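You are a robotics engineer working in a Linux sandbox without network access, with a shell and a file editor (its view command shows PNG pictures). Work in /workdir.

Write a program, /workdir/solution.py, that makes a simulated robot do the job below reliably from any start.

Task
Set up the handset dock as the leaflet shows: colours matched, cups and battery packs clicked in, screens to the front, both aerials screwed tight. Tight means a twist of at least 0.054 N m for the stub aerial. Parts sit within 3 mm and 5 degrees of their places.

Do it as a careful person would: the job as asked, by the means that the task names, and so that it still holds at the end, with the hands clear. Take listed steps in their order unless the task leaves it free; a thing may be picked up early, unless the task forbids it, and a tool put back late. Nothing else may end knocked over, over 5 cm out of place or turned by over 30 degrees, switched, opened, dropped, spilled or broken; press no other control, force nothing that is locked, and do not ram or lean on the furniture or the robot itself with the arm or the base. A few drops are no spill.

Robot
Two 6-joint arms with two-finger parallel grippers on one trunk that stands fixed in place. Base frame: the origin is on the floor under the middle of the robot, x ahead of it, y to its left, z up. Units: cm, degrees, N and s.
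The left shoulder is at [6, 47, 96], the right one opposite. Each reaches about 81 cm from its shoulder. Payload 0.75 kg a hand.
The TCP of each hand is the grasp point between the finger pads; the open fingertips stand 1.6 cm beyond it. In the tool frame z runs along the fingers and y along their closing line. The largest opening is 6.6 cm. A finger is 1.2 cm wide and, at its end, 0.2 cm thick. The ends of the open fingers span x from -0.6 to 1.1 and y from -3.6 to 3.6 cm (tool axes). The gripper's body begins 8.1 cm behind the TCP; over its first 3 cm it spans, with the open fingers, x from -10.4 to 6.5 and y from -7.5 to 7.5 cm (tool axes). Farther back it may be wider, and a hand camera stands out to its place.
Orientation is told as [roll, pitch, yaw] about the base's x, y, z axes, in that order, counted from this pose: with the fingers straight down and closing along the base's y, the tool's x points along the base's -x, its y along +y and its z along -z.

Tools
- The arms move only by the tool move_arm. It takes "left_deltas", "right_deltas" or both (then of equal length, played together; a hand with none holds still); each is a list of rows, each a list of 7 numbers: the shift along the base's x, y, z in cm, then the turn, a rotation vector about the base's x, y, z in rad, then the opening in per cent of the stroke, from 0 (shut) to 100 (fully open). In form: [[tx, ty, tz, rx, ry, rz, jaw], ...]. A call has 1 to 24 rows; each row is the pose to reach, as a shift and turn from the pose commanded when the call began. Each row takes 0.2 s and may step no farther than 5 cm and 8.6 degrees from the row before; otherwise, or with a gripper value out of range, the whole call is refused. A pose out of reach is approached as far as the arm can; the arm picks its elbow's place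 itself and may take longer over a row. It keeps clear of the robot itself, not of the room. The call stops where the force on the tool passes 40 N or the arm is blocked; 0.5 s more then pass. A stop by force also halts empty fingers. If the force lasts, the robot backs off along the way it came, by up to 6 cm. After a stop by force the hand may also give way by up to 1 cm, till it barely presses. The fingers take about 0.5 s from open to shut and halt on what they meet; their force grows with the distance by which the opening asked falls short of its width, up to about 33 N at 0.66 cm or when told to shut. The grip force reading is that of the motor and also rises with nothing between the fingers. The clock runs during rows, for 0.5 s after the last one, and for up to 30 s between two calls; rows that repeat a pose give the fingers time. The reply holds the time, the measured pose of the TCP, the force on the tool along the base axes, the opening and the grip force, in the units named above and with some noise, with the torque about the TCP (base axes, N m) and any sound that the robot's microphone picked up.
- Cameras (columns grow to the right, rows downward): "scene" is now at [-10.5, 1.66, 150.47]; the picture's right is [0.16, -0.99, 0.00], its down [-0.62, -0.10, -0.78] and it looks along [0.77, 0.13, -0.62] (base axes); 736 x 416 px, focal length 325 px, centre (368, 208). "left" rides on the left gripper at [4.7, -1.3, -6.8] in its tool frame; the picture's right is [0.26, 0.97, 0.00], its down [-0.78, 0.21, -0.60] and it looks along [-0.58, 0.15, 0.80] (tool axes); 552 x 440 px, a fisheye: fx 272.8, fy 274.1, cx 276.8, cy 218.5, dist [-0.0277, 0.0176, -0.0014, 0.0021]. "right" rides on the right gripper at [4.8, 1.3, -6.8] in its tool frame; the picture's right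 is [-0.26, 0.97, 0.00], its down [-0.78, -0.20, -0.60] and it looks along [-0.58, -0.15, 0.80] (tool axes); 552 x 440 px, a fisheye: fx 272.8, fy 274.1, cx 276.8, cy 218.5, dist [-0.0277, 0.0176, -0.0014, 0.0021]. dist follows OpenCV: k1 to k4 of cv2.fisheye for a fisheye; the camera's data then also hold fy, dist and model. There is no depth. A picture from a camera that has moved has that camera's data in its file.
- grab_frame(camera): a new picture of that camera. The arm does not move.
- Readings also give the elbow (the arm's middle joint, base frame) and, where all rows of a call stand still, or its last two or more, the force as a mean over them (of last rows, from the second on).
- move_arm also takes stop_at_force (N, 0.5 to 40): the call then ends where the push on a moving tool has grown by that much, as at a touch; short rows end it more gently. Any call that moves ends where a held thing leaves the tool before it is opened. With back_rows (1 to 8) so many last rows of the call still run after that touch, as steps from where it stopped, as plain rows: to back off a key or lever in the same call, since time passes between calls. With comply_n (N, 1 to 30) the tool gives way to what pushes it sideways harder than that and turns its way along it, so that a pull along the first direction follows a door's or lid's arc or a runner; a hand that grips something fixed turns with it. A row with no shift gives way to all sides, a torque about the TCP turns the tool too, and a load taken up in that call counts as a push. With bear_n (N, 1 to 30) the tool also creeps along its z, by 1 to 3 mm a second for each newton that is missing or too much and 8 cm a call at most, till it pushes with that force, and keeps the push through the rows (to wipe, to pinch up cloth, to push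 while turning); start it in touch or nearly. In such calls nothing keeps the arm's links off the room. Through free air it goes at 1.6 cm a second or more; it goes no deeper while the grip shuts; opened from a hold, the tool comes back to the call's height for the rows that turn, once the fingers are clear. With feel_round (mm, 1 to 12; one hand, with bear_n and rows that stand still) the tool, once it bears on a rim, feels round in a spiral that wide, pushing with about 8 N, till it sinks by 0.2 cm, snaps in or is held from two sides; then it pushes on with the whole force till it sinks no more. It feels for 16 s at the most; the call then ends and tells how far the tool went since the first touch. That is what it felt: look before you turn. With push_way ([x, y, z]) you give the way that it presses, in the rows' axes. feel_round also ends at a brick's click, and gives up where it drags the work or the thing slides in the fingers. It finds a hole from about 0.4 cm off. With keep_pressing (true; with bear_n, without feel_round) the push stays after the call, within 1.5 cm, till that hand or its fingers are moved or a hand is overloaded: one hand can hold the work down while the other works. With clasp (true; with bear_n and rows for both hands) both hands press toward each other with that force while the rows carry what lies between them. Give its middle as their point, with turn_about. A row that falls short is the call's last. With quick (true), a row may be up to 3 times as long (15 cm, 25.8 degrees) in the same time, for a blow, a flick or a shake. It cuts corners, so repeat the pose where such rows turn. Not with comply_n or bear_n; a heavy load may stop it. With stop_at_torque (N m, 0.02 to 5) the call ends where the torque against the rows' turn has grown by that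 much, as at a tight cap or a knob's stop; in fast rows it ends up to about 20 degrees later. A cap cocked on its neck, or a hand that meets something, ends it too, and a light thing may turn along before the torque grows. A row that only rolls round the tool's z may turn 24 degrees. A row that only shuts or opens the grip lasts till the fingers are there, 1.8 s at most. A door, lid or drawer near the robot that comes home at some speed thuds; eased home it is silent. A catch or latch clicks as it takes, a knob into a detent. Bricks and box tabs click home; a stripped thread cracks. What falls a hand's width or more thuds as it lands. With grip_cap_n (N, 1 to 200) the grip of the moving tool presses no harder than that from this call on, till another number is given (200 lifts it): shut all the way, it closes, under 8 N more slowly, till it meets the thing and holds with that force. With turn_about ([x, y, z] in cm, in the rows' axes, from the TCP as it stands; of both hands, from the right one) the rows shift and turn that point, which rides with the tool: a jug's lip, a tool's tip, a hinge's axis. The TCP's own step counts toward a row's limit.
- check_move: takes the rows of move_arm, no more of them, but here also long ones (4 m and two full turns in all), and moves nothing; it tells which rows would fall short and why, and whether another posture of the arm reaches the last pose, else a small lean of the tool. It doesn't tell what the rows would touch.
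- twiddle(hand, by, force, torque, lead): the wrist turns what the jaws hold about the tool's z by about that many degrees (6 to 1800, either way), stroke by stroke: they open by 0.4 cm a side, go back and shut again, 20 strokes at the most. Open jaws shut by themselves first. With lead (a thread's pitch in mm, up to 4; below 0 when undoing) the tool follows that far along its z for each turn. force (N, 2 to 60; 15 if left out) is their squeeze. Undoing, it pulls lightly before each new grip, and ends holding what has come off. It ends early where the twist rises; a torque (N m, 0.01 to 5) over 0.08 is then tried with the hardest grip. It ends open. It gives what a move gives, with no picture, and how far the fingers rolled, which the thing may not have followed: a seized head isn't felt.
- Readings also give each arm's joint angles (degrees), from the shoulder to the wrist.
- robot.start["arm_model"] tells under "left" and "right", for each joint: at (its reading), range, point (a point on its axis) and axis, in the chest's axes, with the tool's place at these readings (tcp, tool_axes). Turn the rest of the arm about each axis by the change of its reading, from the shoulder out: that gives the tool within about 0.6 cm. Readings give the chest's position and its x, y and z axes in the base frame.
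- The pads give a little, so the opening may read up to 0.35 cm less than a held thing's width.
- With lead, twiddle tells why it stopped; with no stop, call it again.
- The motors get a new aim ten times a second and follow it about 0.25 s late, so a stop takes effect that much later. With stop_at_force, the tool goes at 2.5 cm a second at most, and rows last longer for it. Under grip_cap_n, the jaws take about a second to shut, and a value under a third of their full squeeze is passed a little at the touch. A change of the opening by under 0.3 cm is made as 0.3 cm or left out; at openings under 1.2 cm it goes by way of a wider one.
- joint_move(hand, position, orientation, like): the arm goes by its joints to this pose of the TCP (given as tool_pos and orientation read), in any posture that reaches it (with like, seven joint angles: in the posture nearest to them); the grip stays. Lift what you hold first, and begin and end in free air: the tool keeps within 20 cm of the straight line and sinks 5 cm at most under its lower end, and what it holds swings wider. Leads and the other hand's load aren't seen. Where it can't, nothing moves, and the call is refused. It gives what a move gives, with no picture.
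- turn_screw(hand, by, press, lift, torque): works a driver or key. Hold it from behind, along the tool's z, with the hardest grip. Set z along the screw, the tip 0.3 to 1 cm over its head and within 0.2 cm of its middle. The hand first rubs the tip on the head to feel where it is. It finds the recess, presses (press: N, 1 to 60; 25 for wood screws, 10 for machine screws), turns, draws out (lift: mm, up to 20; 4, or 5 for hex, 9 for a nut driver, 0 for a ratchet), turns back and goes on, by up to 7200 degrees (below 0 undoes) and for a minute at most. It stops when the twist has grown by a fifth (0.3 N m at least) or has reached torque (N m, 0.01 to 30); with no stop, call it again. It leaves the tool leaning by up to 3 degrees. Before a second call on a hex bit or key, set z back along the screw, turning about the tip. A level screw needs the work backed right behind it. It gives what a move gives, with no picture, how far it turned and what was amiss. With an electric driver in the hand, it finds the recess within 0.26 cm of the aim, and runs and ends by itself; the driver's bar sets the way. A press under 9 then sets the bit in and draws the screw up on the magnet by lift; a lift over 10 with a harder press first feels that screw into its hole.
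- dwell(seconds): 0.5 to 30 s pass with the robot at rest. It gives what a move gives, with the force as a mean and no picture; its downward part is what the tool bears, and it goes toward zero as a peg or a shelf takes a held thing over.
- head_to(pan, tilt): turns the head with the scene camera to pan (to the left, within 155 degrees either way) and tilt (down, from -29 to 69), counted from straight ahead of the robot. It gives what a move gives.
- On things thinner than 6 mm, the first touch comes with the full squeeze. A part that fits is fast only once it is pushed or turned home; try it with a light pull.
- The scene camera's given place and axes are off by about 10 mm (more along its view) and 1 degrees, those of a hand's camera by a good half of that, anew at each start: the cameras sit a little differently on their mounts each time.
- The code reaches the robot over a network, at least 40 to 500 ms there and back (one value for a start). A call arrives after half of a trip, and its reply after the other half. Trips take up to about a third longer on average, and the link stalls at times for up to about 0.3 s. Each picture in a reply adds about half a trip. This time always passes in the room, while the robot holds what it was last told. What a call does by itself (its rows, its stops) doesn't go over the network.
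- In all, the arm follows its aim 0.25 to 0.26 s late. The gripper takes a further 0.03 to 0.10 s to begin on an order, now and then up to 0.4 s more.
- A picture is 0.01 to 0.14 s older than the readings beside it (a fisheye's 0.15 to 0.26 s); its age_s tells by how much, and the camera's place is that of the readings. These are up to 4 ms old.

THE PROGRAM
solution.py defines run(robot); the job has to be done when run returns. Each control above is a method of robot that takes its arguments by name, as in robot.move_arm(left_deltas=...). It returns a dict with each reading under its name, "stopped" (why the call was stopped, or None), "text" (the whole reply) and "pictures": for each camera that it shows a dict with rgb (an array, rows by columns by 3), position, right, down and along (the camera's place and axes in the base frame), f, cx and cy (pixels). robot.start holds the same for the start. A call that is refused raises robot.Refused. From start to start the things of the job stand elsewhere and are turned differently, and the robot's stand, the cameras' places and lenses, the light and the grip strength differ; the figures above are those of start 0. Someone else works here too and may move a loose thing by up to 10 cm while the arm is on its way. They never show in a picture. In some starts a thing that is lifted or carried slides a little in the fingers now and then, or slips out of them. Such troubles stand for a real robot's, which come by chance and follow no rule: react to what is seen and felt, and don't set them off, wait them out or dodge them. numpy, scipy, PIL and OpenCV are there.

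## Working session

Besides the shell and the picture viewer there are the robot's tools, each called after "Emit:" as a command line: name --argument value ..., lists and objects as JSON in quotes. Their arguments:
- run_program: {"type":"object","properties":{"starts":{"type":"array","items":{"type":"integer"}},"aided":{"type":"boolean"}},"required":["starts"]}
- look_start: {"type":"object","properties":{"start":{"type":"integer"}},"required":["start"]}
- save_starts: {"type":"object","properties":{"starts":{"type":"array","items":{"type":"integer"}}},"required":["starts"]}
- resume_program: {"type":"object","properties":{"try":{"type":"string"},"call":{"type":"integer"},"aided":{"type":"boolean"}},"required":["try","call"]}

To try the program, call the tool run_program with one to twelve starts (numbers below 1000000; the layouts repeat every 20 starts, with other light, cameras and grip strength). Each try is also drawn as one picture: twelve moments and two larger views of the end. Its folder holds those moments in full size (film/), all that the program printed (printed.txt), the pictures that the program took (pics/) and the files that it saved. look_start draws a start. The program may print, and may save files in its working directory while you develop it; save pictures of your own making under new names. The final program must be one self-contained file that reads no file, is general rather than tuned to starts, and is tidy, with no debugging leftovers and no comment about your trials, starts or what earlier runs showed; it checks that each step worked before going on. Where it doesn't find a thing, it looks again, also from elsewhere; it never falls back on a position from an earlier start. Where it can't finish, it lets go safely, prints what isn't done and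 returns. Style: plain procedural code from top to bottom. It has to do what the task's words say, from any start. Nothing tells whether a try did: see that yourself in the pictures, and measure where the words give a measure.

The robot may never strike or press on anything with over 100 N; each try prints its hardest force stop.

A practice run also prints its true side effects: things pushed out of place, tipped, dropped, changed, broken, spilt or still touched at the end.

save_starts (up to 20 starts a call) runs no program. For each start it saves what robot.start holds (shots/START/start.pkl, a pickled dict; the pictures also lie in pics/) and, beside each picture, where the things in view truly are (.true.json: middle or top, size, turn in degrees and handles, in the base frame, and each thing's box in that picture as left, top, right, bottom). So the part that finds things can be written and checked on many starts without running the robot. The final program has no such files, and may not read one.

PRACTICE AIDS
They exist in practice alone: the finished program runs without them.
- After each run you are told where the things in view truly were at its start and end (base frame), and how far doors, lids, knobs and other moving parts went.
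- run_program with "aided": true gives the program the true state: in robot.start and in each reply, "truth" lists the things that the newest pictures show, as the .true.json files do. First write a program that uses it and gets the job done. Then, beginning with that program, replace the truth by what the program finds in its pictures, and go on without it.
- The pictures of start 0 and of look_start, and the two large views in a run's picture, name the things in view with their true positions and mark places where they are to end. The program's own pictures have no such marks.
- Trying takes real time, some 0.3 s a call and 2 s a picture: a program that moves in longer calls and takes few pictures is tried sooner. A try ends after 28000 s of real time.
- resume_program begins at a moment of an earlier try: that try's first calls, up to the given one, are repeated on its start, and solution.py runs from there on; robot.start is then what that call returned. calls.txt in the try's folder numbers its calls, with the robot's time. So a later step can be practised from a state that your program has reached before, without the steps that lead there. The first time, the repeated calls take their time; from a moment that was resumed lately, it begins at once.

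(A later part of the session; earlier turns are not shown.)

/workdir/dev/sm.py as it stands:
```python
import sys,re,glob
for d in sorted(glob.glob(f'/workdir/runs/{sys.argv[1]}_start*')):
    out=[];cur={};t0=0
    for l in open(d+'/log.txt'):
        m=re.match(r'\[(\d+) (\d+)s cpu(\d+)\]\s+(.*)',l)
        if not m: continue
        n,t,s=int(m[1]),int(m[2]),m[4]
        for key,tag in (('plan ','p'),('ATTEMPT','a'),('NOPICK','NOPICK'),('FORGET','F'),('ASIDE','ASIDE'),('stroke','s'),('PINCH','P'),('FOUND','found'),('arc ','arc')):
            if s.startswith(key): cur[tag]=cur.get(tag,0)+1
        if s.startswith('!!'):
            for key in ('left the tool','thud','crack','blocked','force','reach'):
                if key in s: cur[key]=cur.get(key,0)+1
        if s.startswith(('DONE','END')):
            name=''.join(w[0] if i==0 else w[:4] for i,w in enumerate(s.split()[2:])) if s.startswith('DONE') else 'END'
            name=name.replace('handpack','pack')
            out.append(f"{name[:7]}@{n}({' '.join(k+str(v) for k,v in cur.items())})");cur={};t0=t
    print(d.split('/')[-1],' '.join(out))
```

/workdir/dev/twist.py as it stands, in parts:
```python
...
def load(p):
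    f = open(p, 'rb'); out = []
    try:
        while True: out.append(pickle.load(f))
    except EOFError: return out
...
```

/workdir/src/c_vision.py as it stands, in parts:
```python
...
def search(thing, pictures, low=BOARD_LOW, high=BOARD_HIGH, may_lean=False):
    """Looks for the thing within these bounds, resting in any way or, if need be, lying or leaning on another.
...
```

```bash
cd /workdir; cp -r src keep/src_b032; grep -h "heard" runs/032_*/log.txt | sed 's/.*heard/heard/' | sort | uniq -c; python3 dev/aer2.py 032 | cut -c1-220; for r in 134 167 144; do grep -h "stroke\| arc " runs/032_start$r/log.txt | awk '$7>1150 || /arc/' | cut -c1-150; done;  python3 dev/sm.py 032 | sed 's/[a-z]*@[0-9]*(p[0-9] a[0-9]) //g; s/[a-z]*@[0-9]*(P1) //g' | cut -c1-400; grep -h "final.*stylus" runs/03[012]_*/log.txt | awk '{print $NF}' | sort | uniq -c; grep -h "final.*handset" runs/03[012]_*/log.txt | awk '{print $NF}' | sort | uniq -c
```

```text
     36 heard: snap']
      1 heard: snap, pop']
032_start123 true total 1440 counted at end of thread 1469.04 stops before .............. after 000 dock [0. 0.1 2. ] yaw 0.0 tilt 0
032_start123 true total 1440 counted at end of thread 1534.4 stops before ............ after 000 dock [0.1 0.1 2. ] yaw 0.0 tilt 0
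032_start134 true total 1438 counted at end of thread 1469.7 stops before .................................... after 000 dock [-0.5 0. 2. ] yaw 2.0 tilt 0
032_start134 true total 1440 counted at end of thread 1468.69 stops before .......................... after 00000000 dock [-0.4 0. 2. ] yaw 2.0 tilt 0
032_start141 true total 1437 counted at end of thread 1475.82 stops before .......................... after 000 dock [-0.8 0.2 2. ] yaw 3.0 tilt 0
032_start141 true total 1439 counted at end of thread 1530.12 stops before ............ after 000 dock [-0.8 0.2 2. ] yaw 3.0 tilt 0
032_start144 true total 1438 counted at end of thread 1474.88 stops before .............. after 000 dock [-0.4 0.1 2. ] yaw 1.0 tilt 0
032_start144 true total 1440 counted at end of thread 1536.19 stops before ............ after 000 dock [-0.3 0.1 2. ] yaw 1.0 tilt 0
032_start153 true total 1437 counted at end of thread 1484.43 stops before ...................... after 000 dock [-1. 0.2 2. ] yaw 4.0 tilt 0
032_start153 true total 1441 counted at end of thread 1535.12 stops before ............ after 0000 dock [-1. 0.2 2. ] yaw 4.0 tilt 0
032_start167 true total 1437 counted at end of thread 1473.32 stops before ................................ after 000 dock [-0.6 0.1 2. ] yaw 2.0 tilt 0
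032_start167 true total 1441 counted at end of thread 1437.85 stops before ............................ after 0000 dock [-0.7 0. 2. ] yaw 2.0 tilt 0
[702 1138s cpu60] arc 5 40
[855 1428s cpu74] stroke 5.03 -34.79 1150.92 0 0.14 0 1.04 [-0.  0.  0.] 26.1
[861 1438s cpu74] stroke 5.16 -34.87 1190.95 0 0.18 0 1.04 [-0.  0.  0.] 24.0
[867 1449s cpu75] stroke 5.25 -34.49 1230.68 0 0.17 0 1.04 [-0.  0.  0.] 24.2
[873 1460s cpu75] stroke 4.98 -34.84 1270.51 0 0.18 0 1.04 [-0.  0.  0.] 25.8
[880 1472s cpu76] stroke 5.15 -34.57 1310.22 0 0.18 0 1.04 [-0.  0.  0.] 24.6
[886 1483s cpu76] stroke 5.07 -34.96 1350.25 0 0.18 0 1.04 [-0.  0.  0.] 24.9
[892 1493s cpu76] stroke 5.17 -34.85 1390.27 0 0.16 0 1.04 [-0.  0.  0.] 24.1
[899 1505s cpu77] stroke 5.06 -34.54 1429.88 0 0.18 0 1.0 [-0.  0.  0.] 24.3
[905 1516s cpu77] stroke 5.04 -34.79 1469.7 0 0.29 0 1.04 [-0.  0.  0.] 25.2
[911 1527s cpu78] stroke 5.0 -34.41 1509.11 0 0.35 0 1.04 [-0.  0.  0.] 25.4
[917 1538s cpu78] stroke 4.99 -34.33 1548.42 0 0.32 0.14 1.04 [-0.  0.  0.] 25.7
[954 1590s cpu81] arc 10 55
[1063 1790s cpu88] stroke 10.01 -44.7 1194.87 0 0.07 0 1.04 [ 0.  0. -0.] 25.4
[1069 1800s cpu89] stroke 10.21 -44.54 1249.62 0 0.07 0 1.04 [-0.  0. -0.] 24.4
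[1075 1811s cpu89] stroke 10.23 -44.52 1304.37 0 0.1 0 1.04 [ 0.  0. -0.] 24.5
[1081 1821s cpu89] stroke 10.13 -44.78 1359.27 0 0.13 0 1.04 [ 0.  0. -0.] 24.3
[1087 1831s cpu90] stroke 10.07 -44.95 1414.3 0 0.1 0 1.04 [ 0.  0. -0.] 23.7
[1093 1842s cpu90] stroke 10.01 -44.38 1468.69 0 0.17 0 1.04 [ 0.  0. -0.] 23.8
[1099 1852s cpu90] stroke 10.22 -44.66 1523.56 0 0.17 0 1.04 [-0.  0. -0.] 24.7
[1105 1862s cpu91] stroke 10.1 -44.39 1578.05 0 0.15 0.07 1.04 [ 0.  0. -0.] 24.5
[1111 1872s cpu91] stroke 10.17 -44.48 1632.7 0 0.17 0.07 1.04 [ 0.  0. -0.] 24.6
[1117 1883s cpu91] stroke 10.15 -44.72 1687.57 0 0.15 0.06 1.04 [ 0.  0. -0.] 24.1
[1123 1893s cpu92] stroke 10.08 -44.61 1742.26 0 0.17 0.06 1.04 [ 0.  0. -0.] 26.0
[1129 1903s cpu92] stroke 10.17 -44.67 1797.11 0 0.16 0.06 1.04 [ 0.  0. -0.] 24.8
[1135 1914s cpu92] stroke 10.18 -44.43 1851.72 0 0.17 0.07 1.04 [ 0.  0. -0.] 24.5
[772 1310s cpu66] arc 10 45
[904 1601s cpu77] stroke 10.32 -34.44 1160.66 0 0.13 0 1.04 [-0.  0.  0.] 24.2
[910 1614s cpu78] stroke 10.12 -34.38 1205.15 0 0.16 0 1.04 [-0.  0.  0.] 24.0
[916 1626s cpu78] stroke 10.11 -34.61 1249.87 0 0.15 0 1.03 [-0.  0.  0.] 26.8
[922 1638s cpu79] stroke 10.34 -34.35 1294.56 0 0.1 0 1.04 [-0.  0.  0.] 24.0
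[928 1651s cpu79] stroke 10.32 -34.54 1339.42 0 0.17 0 1.04 [-0.  0.  0.] 26.2
[934 1664s cpu80] stroke 10.4 -34.53 1384.35 0 0.16 0 1.04 [-0.  0.  0.] 24.1
[940 1676s cpu80] stroke 10.06 -34.34 1428.75 0 0.21 0 1.03 [-0.  0.  0.] 26.1
[946 1688s cpu81] stroke 10.09 -34.49 1473.32 0 0.19 0 1.04 [-0.  0.  0.] 23.8
[952 1700s cpu81] stroke 10.27 -34.32 1517.91 0 0.27 0 1.04 [-0.  0.  0.] 23.8
[958 1712s cpu82] stroke 10.24 -34.28 1562.44 0 0.26 0.08 1.03 [-0.  0.  0.] 23.0
[994 1766s cpu84] arc 10 50
[1115 1995s cpu102] stroke 9.96 -39.9 1187.76 0 0.12 0 1.03 [-0. -0. -0.] 26.3
[1121 2006s cpu104] stroke 10.28 -39.96 1238.0 0 0.11 0 1.01 [-0. -0. -0.] 26.5
[1127 2018s cpu106] stroke 10.08 -39.67 1287.74 0 0.11 0 1.01 [-0. -0. -0.] 26.4
[1133 2030s cpu108] stroke 10.08 -40.05 1337.88 0 0.12 0 1.01 [-0. -0. -0.] 24.6
[1139 2042s cpu110] stroke 10.0 -39.92 1387.8 0 0.08 0 1.03 [-0. -0. -0.] 26.5
[1145 2053s cpu111] stroke 10.22 -39.83 1437.85 0 0.16 0 1.03 [-0. -0. -0.] 24.3
[1151 2065s cpu113] stroke 10.24 -39.66 1487.74 0 0.21 0 1.03 [-0. -0. -0.] 24.9
[1157 2076s cpu114] stroke 10.02 -39.64 1537.4 0 0.22 0 1.03 [-0. -0. -0.] 25.4
[1163 2087s cpu115] stroke 10.28 -39.72 1587.4 0 0.2 0.11 1.03 [-0. -0. -0.] 26.6
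[654 1236s cpu61] arc 20 100
[711 1376s cpu66] stroke 19.77 -80.05 1176.65 0 0.15 0 1.01 [-0.31  0.09  0.  ] 31.0
[717 1390s cpu66] stroke 19.82 -79.66 1276.14 0 0.11 0 1.01 [-0.  0.  0.] 31.5
[723 1403s cpu66] stroke 19.63 -79.86 1375.63 0 0.13 0 1.01 [-0.  0.  0.] 31.3
[729 1417s cpu67] stroke 19.73 -79.53 1474.88 0 0.31 0 1.01 [-0.  0.  0.] 30.9
[735 1430s cpu67] stroke 20.02 -79.34 1574.25 0 0.32 0 1.01 [-0.  0.  0.] 31.2
[741 1444s cpu68] stroke 19.86 -79.23 1673.35 0 0.3 0.18 1.01 [-0.  0.  0.] 31.1
[790 1525s cpu71] arc 20 120
[837 1650s cpu73] stroke 19.89 -99.8 1176.91 0 0.08 0 1.01 [ 0.01 -0.01  0.  ] 30.7
[843 1665s cpu74] stroke 20.14 -99.78 1296.82 0 0.05 0 1.01 [ 0. -0.  0.] 31.3
[849 1680s cpu74] stroke 20.05 -99.89 1416.76 0 0.08 0 1.01 [ 0. -0.  0.] 31.4
[855 1694s cpu74] stroke 20.03 -99.39 1536.19 0 0.24 0 1.01 [ 0. -0.  0.] 30.5
[861 1709s cpu74] stroke 19.83 -99.52 1655.53 0 0.26 0 1.01 [ 0. -0.  0.] 31.3
[867 1723s cpu74] stroke 19.94 -99.41 1774.88 0 0.24 0.17 1.01 [ 0.  0. -0.] 31.2
032_start123 tdockan@70() bcup@144(p2 NOPICK1 a1) laeri@777(p2 a2 arc1 s17) raeri@892(p1 a1 arc1 s15) END@893()
032_start134 tdockan@69() laeri@921(p2 a1 arc1 s39) raeri@1139(p1 a1 arc1 s34) END@1140()
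032_start141 tdockan@68() laeri@807(p2 a3 arc1 s29) raeri@927(p1 a1 arc1 s15) END@928()
032_start144 tdockan@69() laeri@745(p2 a1 arc1 s17) raeri@871(p1 a2 arc1 s15) END@872()
032_start153 tdockan@66() bhand@382(p5 a2 left the tool1 ASIDE1 F2 found1) laeri@808(p2 a1 arc1 s25) raeri@940(p1 a2 arc1 s16) END@941()
032_start167 tdockan@100(F1 found1) laeri@962(p2 a1 arc1 s35) raeri@1167(p1 a1 arc1 s32) END@1168()
     22 0
     36 4
     20 5
     54 6
    132 90
```

```bash
cd /workdir; sed -n 1,130p src/b_shapes.py
```

```text
# ---------------------------------------------------------------- the kit

PAINT = dict(blue=(42, 70, 118), green=(42, 92, 58), yellow=(140, 115, 40), black=(34, 35, 36), orange=(180, 110, 62),
             grey=(60, 64, 69), hole=(16, 16, 17), brass=(125, 105, 48), wood=(128, 115, 87), table=(122, 117, 88),
             panel=(40, 38, 32), screen=(85, 95, 80), window=(70, 32, 32))
TINTS = ("other", "blue", "green", "yellow", "black", "orange")
BAYS = {"blue": 11.0, "green": 1.0, "yellow": -9.0}
STUDS = {"left": (4.43, 14.8), "right": (4.43, -14.8)}
DOCK_TOP, POCKET_DEPTH, CUP_FLOOR, BAY_FLOOR, NUT_HEIGHT, STUD_HEIGHT = 2.92, 0.68, 0.8, 0.36, 0.28, 1.05
HOLE_DEPTH, CUP_HEIGHT, BAY_MIDDLE, PACK_PROUD, THREAD_LENGTH = 2.22, 4.2, 7.21, 0.45, 0.45
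HANDSET_THICKNESS, THREAD_TURNS = 2.6, 4
CLICKED_THICKNESS = 3.47     # the most that the grip reads across a handset whose pack is in
TIGHT = 0.054                # the twist (N m) that an aerial must have taken
BOARD_LOW, BOARD_HIGH, BOARD_THICKNESS = np.array([-18.5, -43]), np.array([11.5, 43]), 0.6


def box(xs, ys, zs, bevel=0):
    """The corners of a box with these bounds and with its edges bevelled."""
    points = grid(xs, ys, zs)
    inward = np.sign(points.mean(0) - points)
    return np.vstack([points + bevel * inward * (1 - axis) for axis in np.eye(3)])


def rod(x, y, *profile, sides=24):
    """The corners of an upright rod that has these heights and radii."""
    angles = 2 * np.pi * np.arange(sides) / sides
    return np.array([[x + radius * np.cos(angle), y + radius * np.sin(angle), z]
                     for z, radius in profile for angle in angles])


def label(xs, ys, zs, facing):
    """The corners of a patch of paint, which is taken as a very flat pyramid."""
    return np.vstack([grid(xs, ys, zs), grid(xs, ys, zs).mean(0) + 0.02 * facing])


def dock_solids():
    top, floor = DOCK_TOP, DOCK_TOP - POCKET_DEPTH
    solids = [(box((side * 6, side * 1.95), (-16.5, 16.5), (0, top)), "grey") for side in (-1, 1)]
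    cuts = [-16.5] + sorted(y + side * 3.14 for y in BAYS.values() for side in (-1, 1)) + [16.5]
    solids += [(box((-1.95, 1.95), cuts[k:k + 2], (0, floor if k % 2 else top)), "grey") for k in range(7)]
    for colour, y in BAYS.items():
        solids += [(label((-5.02, -2.38), (y - 4.1, y + 3.13), [top], Z), colour),
                   (rod(-3.6, y - 5, (top, 0.42), (top + 0.01, 0), sides=12), "hole")]
        solids += [(label((-0.31, 0.31), (y + k - 0.16, y + k + 0.16), [floor], Z), "brass") for k in (-0.8, 0, 0.8)]
    for x, y in STUDS.values():
        solids += [(rod(x, y, (top, 0.55), (top + NUT_HEIGHT, 0.55), sides=6), "brass"),
                   (rod(x, y, (top, 0.22), (top + STUD_HEIGHT, 0.22), sides=12), "brass")]
    return solids


def cup_solids(colour):
    solids = [box((-1.9, 1.9), (-3.1, 3.1), (0, CUP_FLOOR), 0.08), box((-1.9, -1.52), (-2.68, 2.68), (CUP_FLOOR, 2.57)),
              np.vstack([box((1.9, inner), (-2.68, 2.68), (CUP_FLOOR, top))
                         for inner, top in ((1.38, 3.95), (1.6, 4.2))])]
    solids += [np.vstack([box((-1.9, 1.9), (side * 3.1, side * inner), (CUP_FLOOR, top))
                          for inner, top in ((2.68, 3.95), (2.88, 4.2))])
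               for side in (-1, 1)]
    return [(points, colour) for points in solids]


def handset_solids(colour):
    solids = [box((-1.3, 1.3), (-2.58, 2.58), ends, 0.15) for ends in ((0, 4.09), (10.33, 13))]
    solids += [box((-1.3, 1.3), (side * 2.58, side * 1.89), (0.3, 12.7), 0.1) for side in (-1, 1)]
    solids += [box((-1.3, BAY_FLOOR), (-2.58, 2.58), (0.3, 12.7), 0.14)]
    return [(points, colour) for points in solids] + [
        (label([BAY_FLOOR], (-1.59, 1.59), (4.39, 10), X), "black"),
        (label([1.3], (-0.91, 0.91), (10.72, 11.35), X), "orange"),
        (label([-1.3], (-2.33, 2.33), (0.7, 12.33), -X), "panel"),
        (label([-1.32], (-2.02, 2.02), (7.35, 12), -X), "screen"),
        (label((-0.68, 0.68), (-1.68, 1.68), [13], Z), "window")]


def pack_solids():
    return [(box((0, 1.2), (-1.8, 1.8), (-3.02, 3.02), 0.08), "black"),
            (box((1, 1.8), (-2.09, 2.09), (-3.29, 3.29), 0.09), "black"),
            (label([1.8], (-0.93, 0.93), (2.29, 3.21), X), "orange")]


def stylus_solids(colour):
    return [(rod(0, 0, (0, 0.2), (0.5, 0.36), (8.4, 0.36)), colour),
            (rod(0, 0, (8.4, 0.52), (9.8, 0.52), (10, 0.33)), colour)]


def aerial_solids():
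    return [(rod(0, 0, (0, 0.79), (1.45, 0.79)), "black"),
            (rod(0, 0, (1.45, 0.68), (8.85, 0.48), (9.2, 0.27)), "black")]


def outline(hull):
    """Rows for points along the edges of a convex solid: place, direction, and the normals of the two faces there."""
    rows = [np.zeros((0, 12))]
    for facet, k in grid(np.arange(len(hull.simplices)), np.arange(3)):
        normals = hull.equations[[facet, hull.neighbors[facet, k]], :3]
        if facet < hull.neighbors[facet, k] and norm(normals[0] - normals[1]) > 0.2:
            start, end = hull.points[np.delete(hull.simplices[facet], k)]
            axis = np.abs(end - start).argmax()
            spacing = max(0.2, np.ptp(hull.points, axis=0).max() / 100)
            low, high = sorted([start[axis] / spacing + 0.37, end[axis] / spacing + 0.37])
            shares = ((np.arange(np.ceil(low), high) - 0.37) * spacing - start[axis]) / (end - start)[axis]
            rest = np.r_[(end - start) / norm(end - start), normals.ravel()]
            rows.append(np.c_[start + np.outer(shares, end - start), np.tile(rest, (len(shares), 1))])
    return np.vstack(rows)


def add_thing(name, kind, solids):
    """Enters a thing that is made of convex solids, each given by its corners and its paint."""
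    hulls, paints = [ConvexHull(points) for points, _ in solids], [paint for _, paint in solids]
    planes = [np.unique(hull.equations.round(6), axis=0) for hull in hulls]
    edges = np.vstack([outline(hull) for hull in hulls])
    _, distinct = np.unique(np.c_[edges[:, :3], edges[:, 6:9] + edges[:, 9:]].round(3), axis=0, return_index=True)
    low, high = np.array([hull.min_bound for hull in hulls]), np.array([hull.max_bound for hull in hulls])
    THINGS[name] = dict(
        name=name, kind=kind, is_rod=kind in ("stylus", "aerial"), low=low, high=high,
        middle=(low.min(0) + high.max(0)) / 2, half=(high.max(0) - low.min(0)) / 2,
        planes=np.vstack(planes), owner=np.repeat(np.arange(len(planes)), [len(some) for some in planes]),
        outline=edges[distinct], paint=np.log(np.array([PAINT[paint] for paint in paints]) + 10.0),
        tint=np.array([TINTS.index(paint) if paint in TINTS else 0 for paint in paints]),
        on=None, at=None, last_seen=None, is_doubtful=False, failed=[])


def add_kit():
    add_thing("table", "ground", [(box((-22, 50), (-65, 65), (-3, -BOARD_THICKNESS)), "table")])
    add_thing("board", "ground", [(box(*zip(BOARD_LOW, BOARD_HIGH), (-BOARD_THICKNESS, 0)), "wood")])
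    add_thing("rack", "fixture", [(box((-12, -9), (-38.5, -22.5), (0, 2.15)), "wood")])
    add_thing("dock", "fixture", dock_solids())
    for thing in THINGS.values():
        thing["at"] = np.eye(4)
    for colour in BAYS:
```

```bash
cd /workdir; cat > dev/lean.py <<'EOF'
import sys, re, glob, numpy as np
np.set_printoptions(suppress=True, linewidth=220, precision=2, floatmode='fixed', sign=' ')
BAY = dict(blue=11, green=1, yellow=-9)
def rel(p, dock, yaw, c):
    a = np.radians(yaw); R = np.array([[np.cos(a), -np.sin(a)], [np.sin(a), np.cos(a)]])
    return R.T @ (p[:2] - dock[:2]) - [-3.6, BAY[c] - 5]
for run in sorted(sum([glob.glob(f'/workdir/runs/{b}_*') for b in sys.argv[1:]], [])):
    log = open(f'{run}/log.txt').read().splitlines()
    last, dock, done, fin, cups = {}, (np.zeros(3), 0), {}, {}, {}
    for l in log:
        m = re.search(r'TRUTH\s+(\w+) stylus \[(.*?)\].*yaw (\S+) tilt (\S+)', l)
        if m: last[m[1]] = (np.array(m[2].split(), float), m[3], m[4])
        m = re.search(r'TRUTH\s+dock \[(.*?)\].*yaw (\S+)', l)
        if m: dock = (np.array(m[1].split(), float), float(m[2]))
        m = re.search(r'DONE the (\w+) stylus', l)
        if m: done[m[1]] = (rel(last[m[1]][0], *dock, m[1]), last[m[1]][0][2], last[m[1]][1], last[m[1]][2])
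        m = re.search(r'final (\w+) stylus \[(.*?)\] yaw (\S+) tilt (\S+)', l)
        if m: fin[m[1]] = (np.array(m[2].split(), float), m[3], m[4])
        m = re.search(r'final (\w+) cup \[(.*?)\]', l)
        if m: cups[m[1]] = np.array(m[2].split(), float)
    if len(cups) < 3: continue
    d = cups['blue'] - cups['yellow']; yaw = np.degrees(np.arctan2(-d[0], d[1])); mid = np.mean(list(cups.values()), 0) - d / 20
    print(run[-12:], ' | '.join(f"{c[0]} {done[c][0]} {done[c][3]} -> {rel(fin[c][0], mid, yaw, c)} {fin[c][2]}" for c in done if c in fin))
EOF
python3 dev/lean.py 027 029 030 031 032
```

```text
/027_start61 g [ 0.20 -0.20] 4 -> [ 0.34 -0.36] 6 | b [ 0.20 -0.10] 4 -> [-0.26 -0.31] 5 | y [ 0.20 -0.10] 4 -> [ 0.35 -0.30] 6
/027_start62 g [ 0.00  0.00] 0 -> [-0.25 -0.14] 4 | b [ 0.20  0.00] 4 -> [ 0.25  0.07] 4 | y [ 0.20  0.00] 3 -> [ 0.25 -0.03] 4
/027_start64 g [ 0.00  0.00] 0 -> [ 0.06 -0.02] 0 | b [ 0.10  0.00] 2 -> [ 0.21  0.18] 5 | y [ 0.10 -0.10] 2 -> [-0.09 -0.02] 0
/027_start65 g [-0.20 -0.30] 5 -> [-0.05 -0.35] 5 | b [ 0.20  0.10] 4 -> [ 0.21  0.25] 6 | y [ 0.10  0.00] 2 -> [ 0.31  0.25] 6
/027_start70 g [-0.20 -0.20] 2 -> [-0.27 -0.23] 6 | b [ 0.00  0.00] 0 -> [-0.01 -0.03] 0 | y [-0.10  0.00] 1 -> [ 0.28 -0.27] 5
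/027_start71 g [-0.30  0.00] 4 -> [-0.25 -0.26] 6 | b [ 0.10  0.00] 2 -> [ 0.25  0.23] 6 | y [ 0.10  0.00] 2 -> [ 0.25 -0.27] 6
/027_start73 g [-0.20 -0.10] 2 -> [-0.29 -0.27] 6 | b [ 0.20  0.20] 5 -> [ 0.26  0.32] 6 | y [ 0.30  0.00] 4 -> [ 0.26  0.24] 6
/027_start74 g [ 0.00  0.00] 0 -> [-0.00  0.04] 0 | b [ 0.20  0.10] 4 -> [ 0.21  0.24] 5 | y [ 0.20  0.00] 4 -> [ 0.29 -0.28] 6
/027_start75 g [ 0.20 -0.10] 4 -> [ 0.29 -0.12] 4 | b [ 0.20  0.00] 4 -> [ 0.24  0.18] 5 | y [ 0.10  0.00] 1 -> [ 0.24 -0.22] 6
/027_start76 g [ 0.20 -0.10] 4 -> [ 0.26  0.01] 4 | b [-0.30 -0.10] 4 -> [-0.20 -0.16] 5 | y [ 0.10  0.00] 2 -> [ 0.20 -0.09] 4
/027_start77 
/027_start79 g [ 0.10  0.00] 2 -> [ 0.29 -0.02] 4 | b [ 0.20  0.00] 3 -> [ 0.24  0.08] 5 | y [ 0.20  0.10] 5 -> [ 0.24  0.28] 6
029_start120 g [ 0.00  0.00] 0 -> [ 0.00  0.02] 0 | y [-0.30 -0.20] 6 -> [-0.16 -0.19] 5 | b [ 0.30  0.20] 6 -> [ 0.27  0.33] 6
029_start122 g [ 0.10  0.10] 3 -> [ 0.25  0.19] 6 | y [-0.10  0.00] 0 -> [ 0.28 -0.30] 6 | b [-0.20  0.20] 5 -> [-0.25  0.24] 6
029_start123 g [ 0.10 -0.10] 2 -> [ 0.24 -0.28] 6 | y [ 0.20  0.00] 4 -> [-0.11 -0.28] 5 | b [ 0.20 -0.10] 4 -> [ 0.29 -0.08] 4
029_start126 g [ 0.00  0.00] 1 -> [-0.01  0.01] 0 | y [ 0.10  0.00] 2 -> [ 0.30  0.07] 4 | b [ 0.10  0.10] 2 -> [ 0.19  0.01] 4
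029_start127 g [ 0.20  0.10] 3 -> [ 0.20  0.30] 6 | y [ 0.30  0.00] 4 -> [ 0.30  0.00] 4 | b [ 0.20  0.00] 4 -> [ 0.20  0.30] 6
029_start128 g [-0.20  0.10] 4 -> [-0.30  0.30] 6 | y [ 0.10  0.10] 2 -> [-0.30  0.30] 6 | b [ 0.20  0.10] 4 -> [-0.10  0.30] 4
029_start129 g [ 0.20  0.20] 5 -> [ 0.25  0.35] 6 | y [-0.20  0.00] 1 -> [-0.01  0.05] 0 | b [ 0.20  0.20] 5 -> [ 0.30  0.35] 6
029_start131 g [ 0.10  0.00] 2 -> [ 0.20  0.30] 5 | y [ 0.20 -0.20] 5 -> [ 0.20 -0.20] 6 | b [ 0.20  0.10] 4 -> [ 0.30  0.30] 6
029_start132 g [-0.10  0.00] 0 -> [-0.01  0.07] 0 | y [ 0.20  0.10] 4 -> [ 0.11  0.31] 5 | b [ 0.00  0.00] 1 -> [ 0.26 -0.21] 6Traceback (most recent call last):
  File "/workdir/dev/lean.py", line 16, in <module>
    if m: done[m[1]] = (rel(last[m[1]][0], *dock, m[1]), last[m[1]][0][2], last[m[1]][1], last[m[1]][2])
                            ~~~~^^^^^^
KeyError: 'green'
```

```bash
cd /workdir; ls runs/032_start141/pics | tail -6; ls runs/032_start141/film; cat runs/032_start141/pics/$(ls runs/032_start141/pics | grep json | tail -1) | head -c 1500; echo; df -h . | tail -1; du -sh runs; python3 - <<'EOF'
import json,glob
p=glob.glob('/workdir/shots/*/pics/*scene*.true.json')[0]
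d=json.load(open(p))
for t in (d if isinstance(d,list) else d.get('things',d)):
    if 'stylus' in str(t) or 'dock' in str(t): print(t)
EOF
sed -n '/DONE the yellow handset.s pack/,/DONE the yellow stylus/p' runs/032_start141/log.txt | cut -c1-230
```

```text
984_right.json
984_right.png
989_left.json
989_left.png
992_right.json
992_right.png
00_0s.png
01_43s.png
02_102s.png
03_173s.png
04_244s.png
05_373s.png
06_511s.png
07_785s.png
08_921s.png
09_1080s.png
10_1335s.png
11_1556s.png
{"position": [35.37, -17.55, 111.42], "right": [0.3963, 0.8313, 0.3896], "down": [0.7113, -0.5464, 0.4422], "along": [0.5806, 0.102, -0.8079], "f": 272.8, "cx": 276.8, "cy": 218.5, "fy": 274.1, "dist": [-0.0277, 0.0176, -0.0014, 0.0021], "model": "fisheye", "age_s": 0.201}
/dev/vda        252G  4.6G   77G   6% /
3.1G	runs
{'name': 'blue stylus', 'centre': [31.2, -39.9, 81.0], 'size': [1.1, 1.1, 10.0], 'yaw': -90.0, 'tilt': 3, 'foot_top_z': [76.0, 86.0], 'box': [467, 212, 477, 234]}
{'name': 'green stylus', 'centre': [31.2, -28.9, 81.0], 'size': [1.1, 1.1, 10.0], 'yaw': -90.0, 'tilt': 3, 'foot_top_z': [76.0, 86.0], 'box': [430, 218, 438, 239]}
{'name': 'yellow stylus', 'centre': [31.2, -34.4, 81.0], 'size': [1.1, 1.1, 10.0], 'yaw': -90.0, 'tilt': 3, 'foot_top_z': [76.0, 86.0], 'box': [448, 215, 457, 237]}
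{'name': 'charging dock', 'centre': [41.5, -4.0, 77.6], 'size': [33.0, 12.0, 4.0], 'yaw': -90.0, 'tilt': 0, 'foot_top_z': [75.6, 79.6], 'box': [281, 197, 399, 250]}
{'name': 'dock board', 'centre': [38.0, -4.0, 76.4], 'size': [86.0, 30.0, 2.8], 'yaw': -90.0, 'tilt': 0, 'foot_top_z': [75.0, 77.8], 'box': [174, 181, 500, 310]}
[479 776s cpu47] DONE the yellow handset's pack
[479 776s cpu47] plan green stylus right total 0.35 pick 0.02 place 0.11 to [-3.63 -3.98  5.71] [-0. -0.  1.] grasp [0.01 0.   4.98] dir [ 0.19 -0.44 -0.88] [ 0.5  -0.   -0.87] [ 51.  30. 101. -39.  37.  84.]
[481 780s cpu47]     fit 157 [481] | green stylus 0.91 93 [ 0.23  0.31 -0.  ] [-4.9  4.   0. ] cam [ 0.01  0.   -0.02] [ 0. -0.  0.]
[481 780s cpu47]       TRUTH  green stylus [-10.  -24.7   5.4] mine-true [-0.04  0.18  0.02] yaw -1.0 tilt 9
[487 787s cpu47]     fit 158 [487] | green stylus 0.96 87 [-0.03  0.1   0.01] [-0.7 -0.5 -0. ] cam [-0.   -0.02 -0.01] [-0.  0. -0.]
[487 787s cpu47]       TRUTH  green stylus [-10.  -24.7   5.4] mine-true [-0.07  0.28  0.03] yaw -1.0 tilt 9
[493 796s cpu47]     fit 159 [493] | green stylus 0.95 58 [0.06 0.03 0.03] [-0.1 -1.2 -0. ] cam [-0. -0. -0.] [-0.  0. -0.]
[493 796s cpu47]       TRUTH  green stylus [-3.5 -3.8 12.9] mine-true [-0.1   0.12  0.09] yaw 59.0 tilt 1
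[493 796s cpu48]     fit 160 [493] | dock 0.98 632 [-0.06  0.   -0.  ] [-0.  -0.   0.3] cam [ 0.03 -0.    0.03] [ 0.  0. -0.]
[493 796s cpu48]       TRUTH  dock [0. 0. 2.] mine-true [-0.09  0.01 -0.01] yaw 0.0 tilt 0
[493 796s cpu48] ATTEMPT green stylus right [0. 0. 0.] [0. 0. 0.]
[497 800s cpu48]     fit 161 [497] | green stylus 0.95 58 [0.05 0.01 0.03] [-0.1 -0.  -0. ] cam [-0. -0. -0.] [-0.  0. -0.]
[497 800s cpu48]       TRUTH  green stylus [-3.6 -4.   8.8] mine-true [-0.04  0.06  0.06] yaw 59.0 tilt 2
[497 800s cpu48]     fit 162 [497] | dock 0.98 631 [-0.   -0.03 -0.  ] [ 0.  -0.  -0.3] cam [0.   0.01 0.05] [-0.   0.1  0. ]
[497 800s cpu48]       TRUTH  dock [0. 0. 2.] mine-true [-0.09 -0.02 -0.02] yaw 0.0 tilt 0
[500 804s cpu48]        hover [-0.01  0.05  2.61] [ 0.2  0.1 -0.1] F [ 3.  4. -0.] gap 0.68
[501 805s cpu48]        lower 1.74 0 [ 0.03 -0.02  1.77] [-0.  -0.   0.1] F [1. 2. 3.] gap 0.68
[502 806s cpu48]        lower 0.86 0 [ 0.06 -0.01  0.84] [ 0.  -0.  -0.1] F [2. 1. 3.] gap 0.68
[503 807s cpu48]        lower 0.00 0 [0.06 0.1  0.12] [ 0.  -0.2 -0. ] F [ 1. -1.  4.] gap 0.68
[504 808s cpu48]        lower 0.00 4 [0.06 0.09 0.11] [-0.2 -0.2  0.4] F [-0.  0.  7.] gap 0.68
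[509 813s cpu49]     fit 163 [509] | dock 0.97 665 [0.   0.02 0.  ] [-0.  -0.   0.3] cam [-0.   -0.01 -0.05] [ 0.  0. -0.]
[509 813s cpu49]       TRUTH  dock [0. 0. 2.] mine-true [-0.09 -0.01 -0.01] yaw 0.0 tilt 0
[509 813s cpu49]     fit 164 [509] | green stylus 0.97 86 [0.17 0.08 0.22] [-0.3  1.3  0. ] cam [-0. -0. -0.] [-0.  0. -0.]
[509 813s cpu49]       TRUTH  green stylus [-3.4 -4.   5.7] mine-true [-0.11  0.07  0.22] yaw 59.0 tilt 4
[509 813s cpu49]        LEFT [0.06 0.05 0.22] [-0.3  1.3  0. ] F [ 0. -0. -5.] M [0.06, -0.06, -0.02] gap 3.16
[509 813s cpu49] DONE the green stylus
[509 813s cpu49] plan yellow stylus right total 0.31 pick 0.02 place 0.11 to [ -3.66 -14.01   5.71] [-0. -0.  1.] grasp [0.01 0.   4.98] dir [ 0.04 -0.51 -0.86] [ 0.48 -0.13 -0.87] [ 44.  22. 114. -45.  36.  98.]
[512 821s cpu49]     fit 165 [512] | yellow stylus 0.93 91 [ 0.35  0.42 -0.  ] [-6.2  5.   0. ] cam [-0.01 -0.01 -0.04] [ 0.  0. -0.]
[512 821s cpu49]       TRUTH  yellow stylus [-10.  -30.1   5.3] mine-true [0.11 0.06 0.13] yaw -1.0 tilt 11
[518 827s cpu49]     fit 166 [518] | yellow stylus 0.97 87 [-0.03  0.07 -0.02] [-0.2  0.2 -0. ] cam [ 0.02 -0.03  0.02] [-0. -0.  0.]
[518 827s cpu49]       TRUTH  yellow stylus [-10.  -30.1   5.3] mine-true [0.08 0.14 0.12] yaw -1.0 tilt 11
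[525 839s cpu49]     fit 167 [525] | yellow stylus 0.95 59 [0.02 0.03 0.09] [-0.1 -0.3 -0. ] cam [-0. -0. -0.] [-0.  0. -0.]
[525 839s cpu49]       TRUTH  yellow stylus [ -3.6 -14.   12.8] mine-true [-0.08  0.13  0.18] yaw 64.0 tilt 1
[525 839s cpu49]     fit 168 [525] | dock 0.98 307 [-0.01  0.03  0.  ] [-0.  0.  0.] cam [ 0.   -0.01 -0.04] [ 0.1 -0.  -0. ]
[525 839s cpu49]       TRUTH  dock [0. 0. 2.] mine-true [-0.1   0.02 -0.01] yaw 0.0 tilt 0
[525 839s cpu50] ATTEMPT yellow stylus right [0. 0. 0.] [0. 0. 0.]
[529 843s cpu50]     fit 169 [529] | yellow stylus 0.95 59 [-0.09  0.03 -0.01] [-0.6 -0.9 -0. ] cam [ 0. -0.  0.] [ 0. -0. -0.]
[529 843s cpu50]       TRUTH  yellow stylus [ -3.4 -14.1   8.9] mine-true [-0.22  0.17  0.09] yaw 64.0 tilt 1
[529 843s cpu50]     fit 170 [529] | dock 0.98 290 [-0.01  0.01 -0.  ] [-0.  -0.   0.1] cam [ 0.   -0.01  0.03] [ 0.  0. -0.]
[529 843s cpu50]       TRUTH  dock [0. 0. 2.] mine-true [-0.11  0.04 -0.01] yaw 0.0 tilt 0
[530 844s cpu50]        hover [-0.04 -0.02  2.62] [ 0.  -0.  -0.3] F [-1.  0.  2.] gap 0.68
[531 845s cpu50]        lower 1.74 0 [-0.01  0.03  1.84] [-0.   0.   0.2] F [1. 1. 2.] gap 0.68
[532 846s cpu50]        lower 0.86 0 [0.05 0.04 0.92] [-0.   0.  -0.1] F [0. 2. 4.] gap 0.68
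[533 847s cpu50]        lower 0.00 0 [0.09 0.04 0.1 ] [-0.  -0.1 -0.3] F [-1. -0.  6.] gap 0.68
[534 848s cpu50]        lower 0.00 4 [0.1  0.03 0.08] [-0.2 -0.2 -0. ] F [-1. -1. 12.] gap 0.68
[539 854s cpu50]     fit 171 [539] | dock 0.97 310 [ 0.03 -0.02 -0.  ] [-0.   0.  -0.1] cam [-0.01  0.01  0.01] [ 0. -0.  0.]
[539 854s cpu50]       TRUTH  dock [0. 0. 2.] mine-true [-0.08  0.01 -0.01] yaw 0.0 tilt 0
[539 854s cpu50]     fit 172 [539] | yellow stylus 0.97 89 [0.01 0.08 0.27] [0.  1.5 0. ] cam [-0. -0. -0.] [-0.  0. -0.]
[539 854s cpu50]       TRUTH  yellow stylus [ -3.4 -14.1   5.7] mine-true [-0.24  0.19  0.29] yaw 64.0 tilt 3
[539 854s cpu50]        LEFT [-0.14  0.04  0.27] [-0.4  1.5  0. ] F [-1. -0. -5.] M [0.08, -0.05, 0.0] gap 3.16
[539 854s cpu50] DONE the yellow stylus
```

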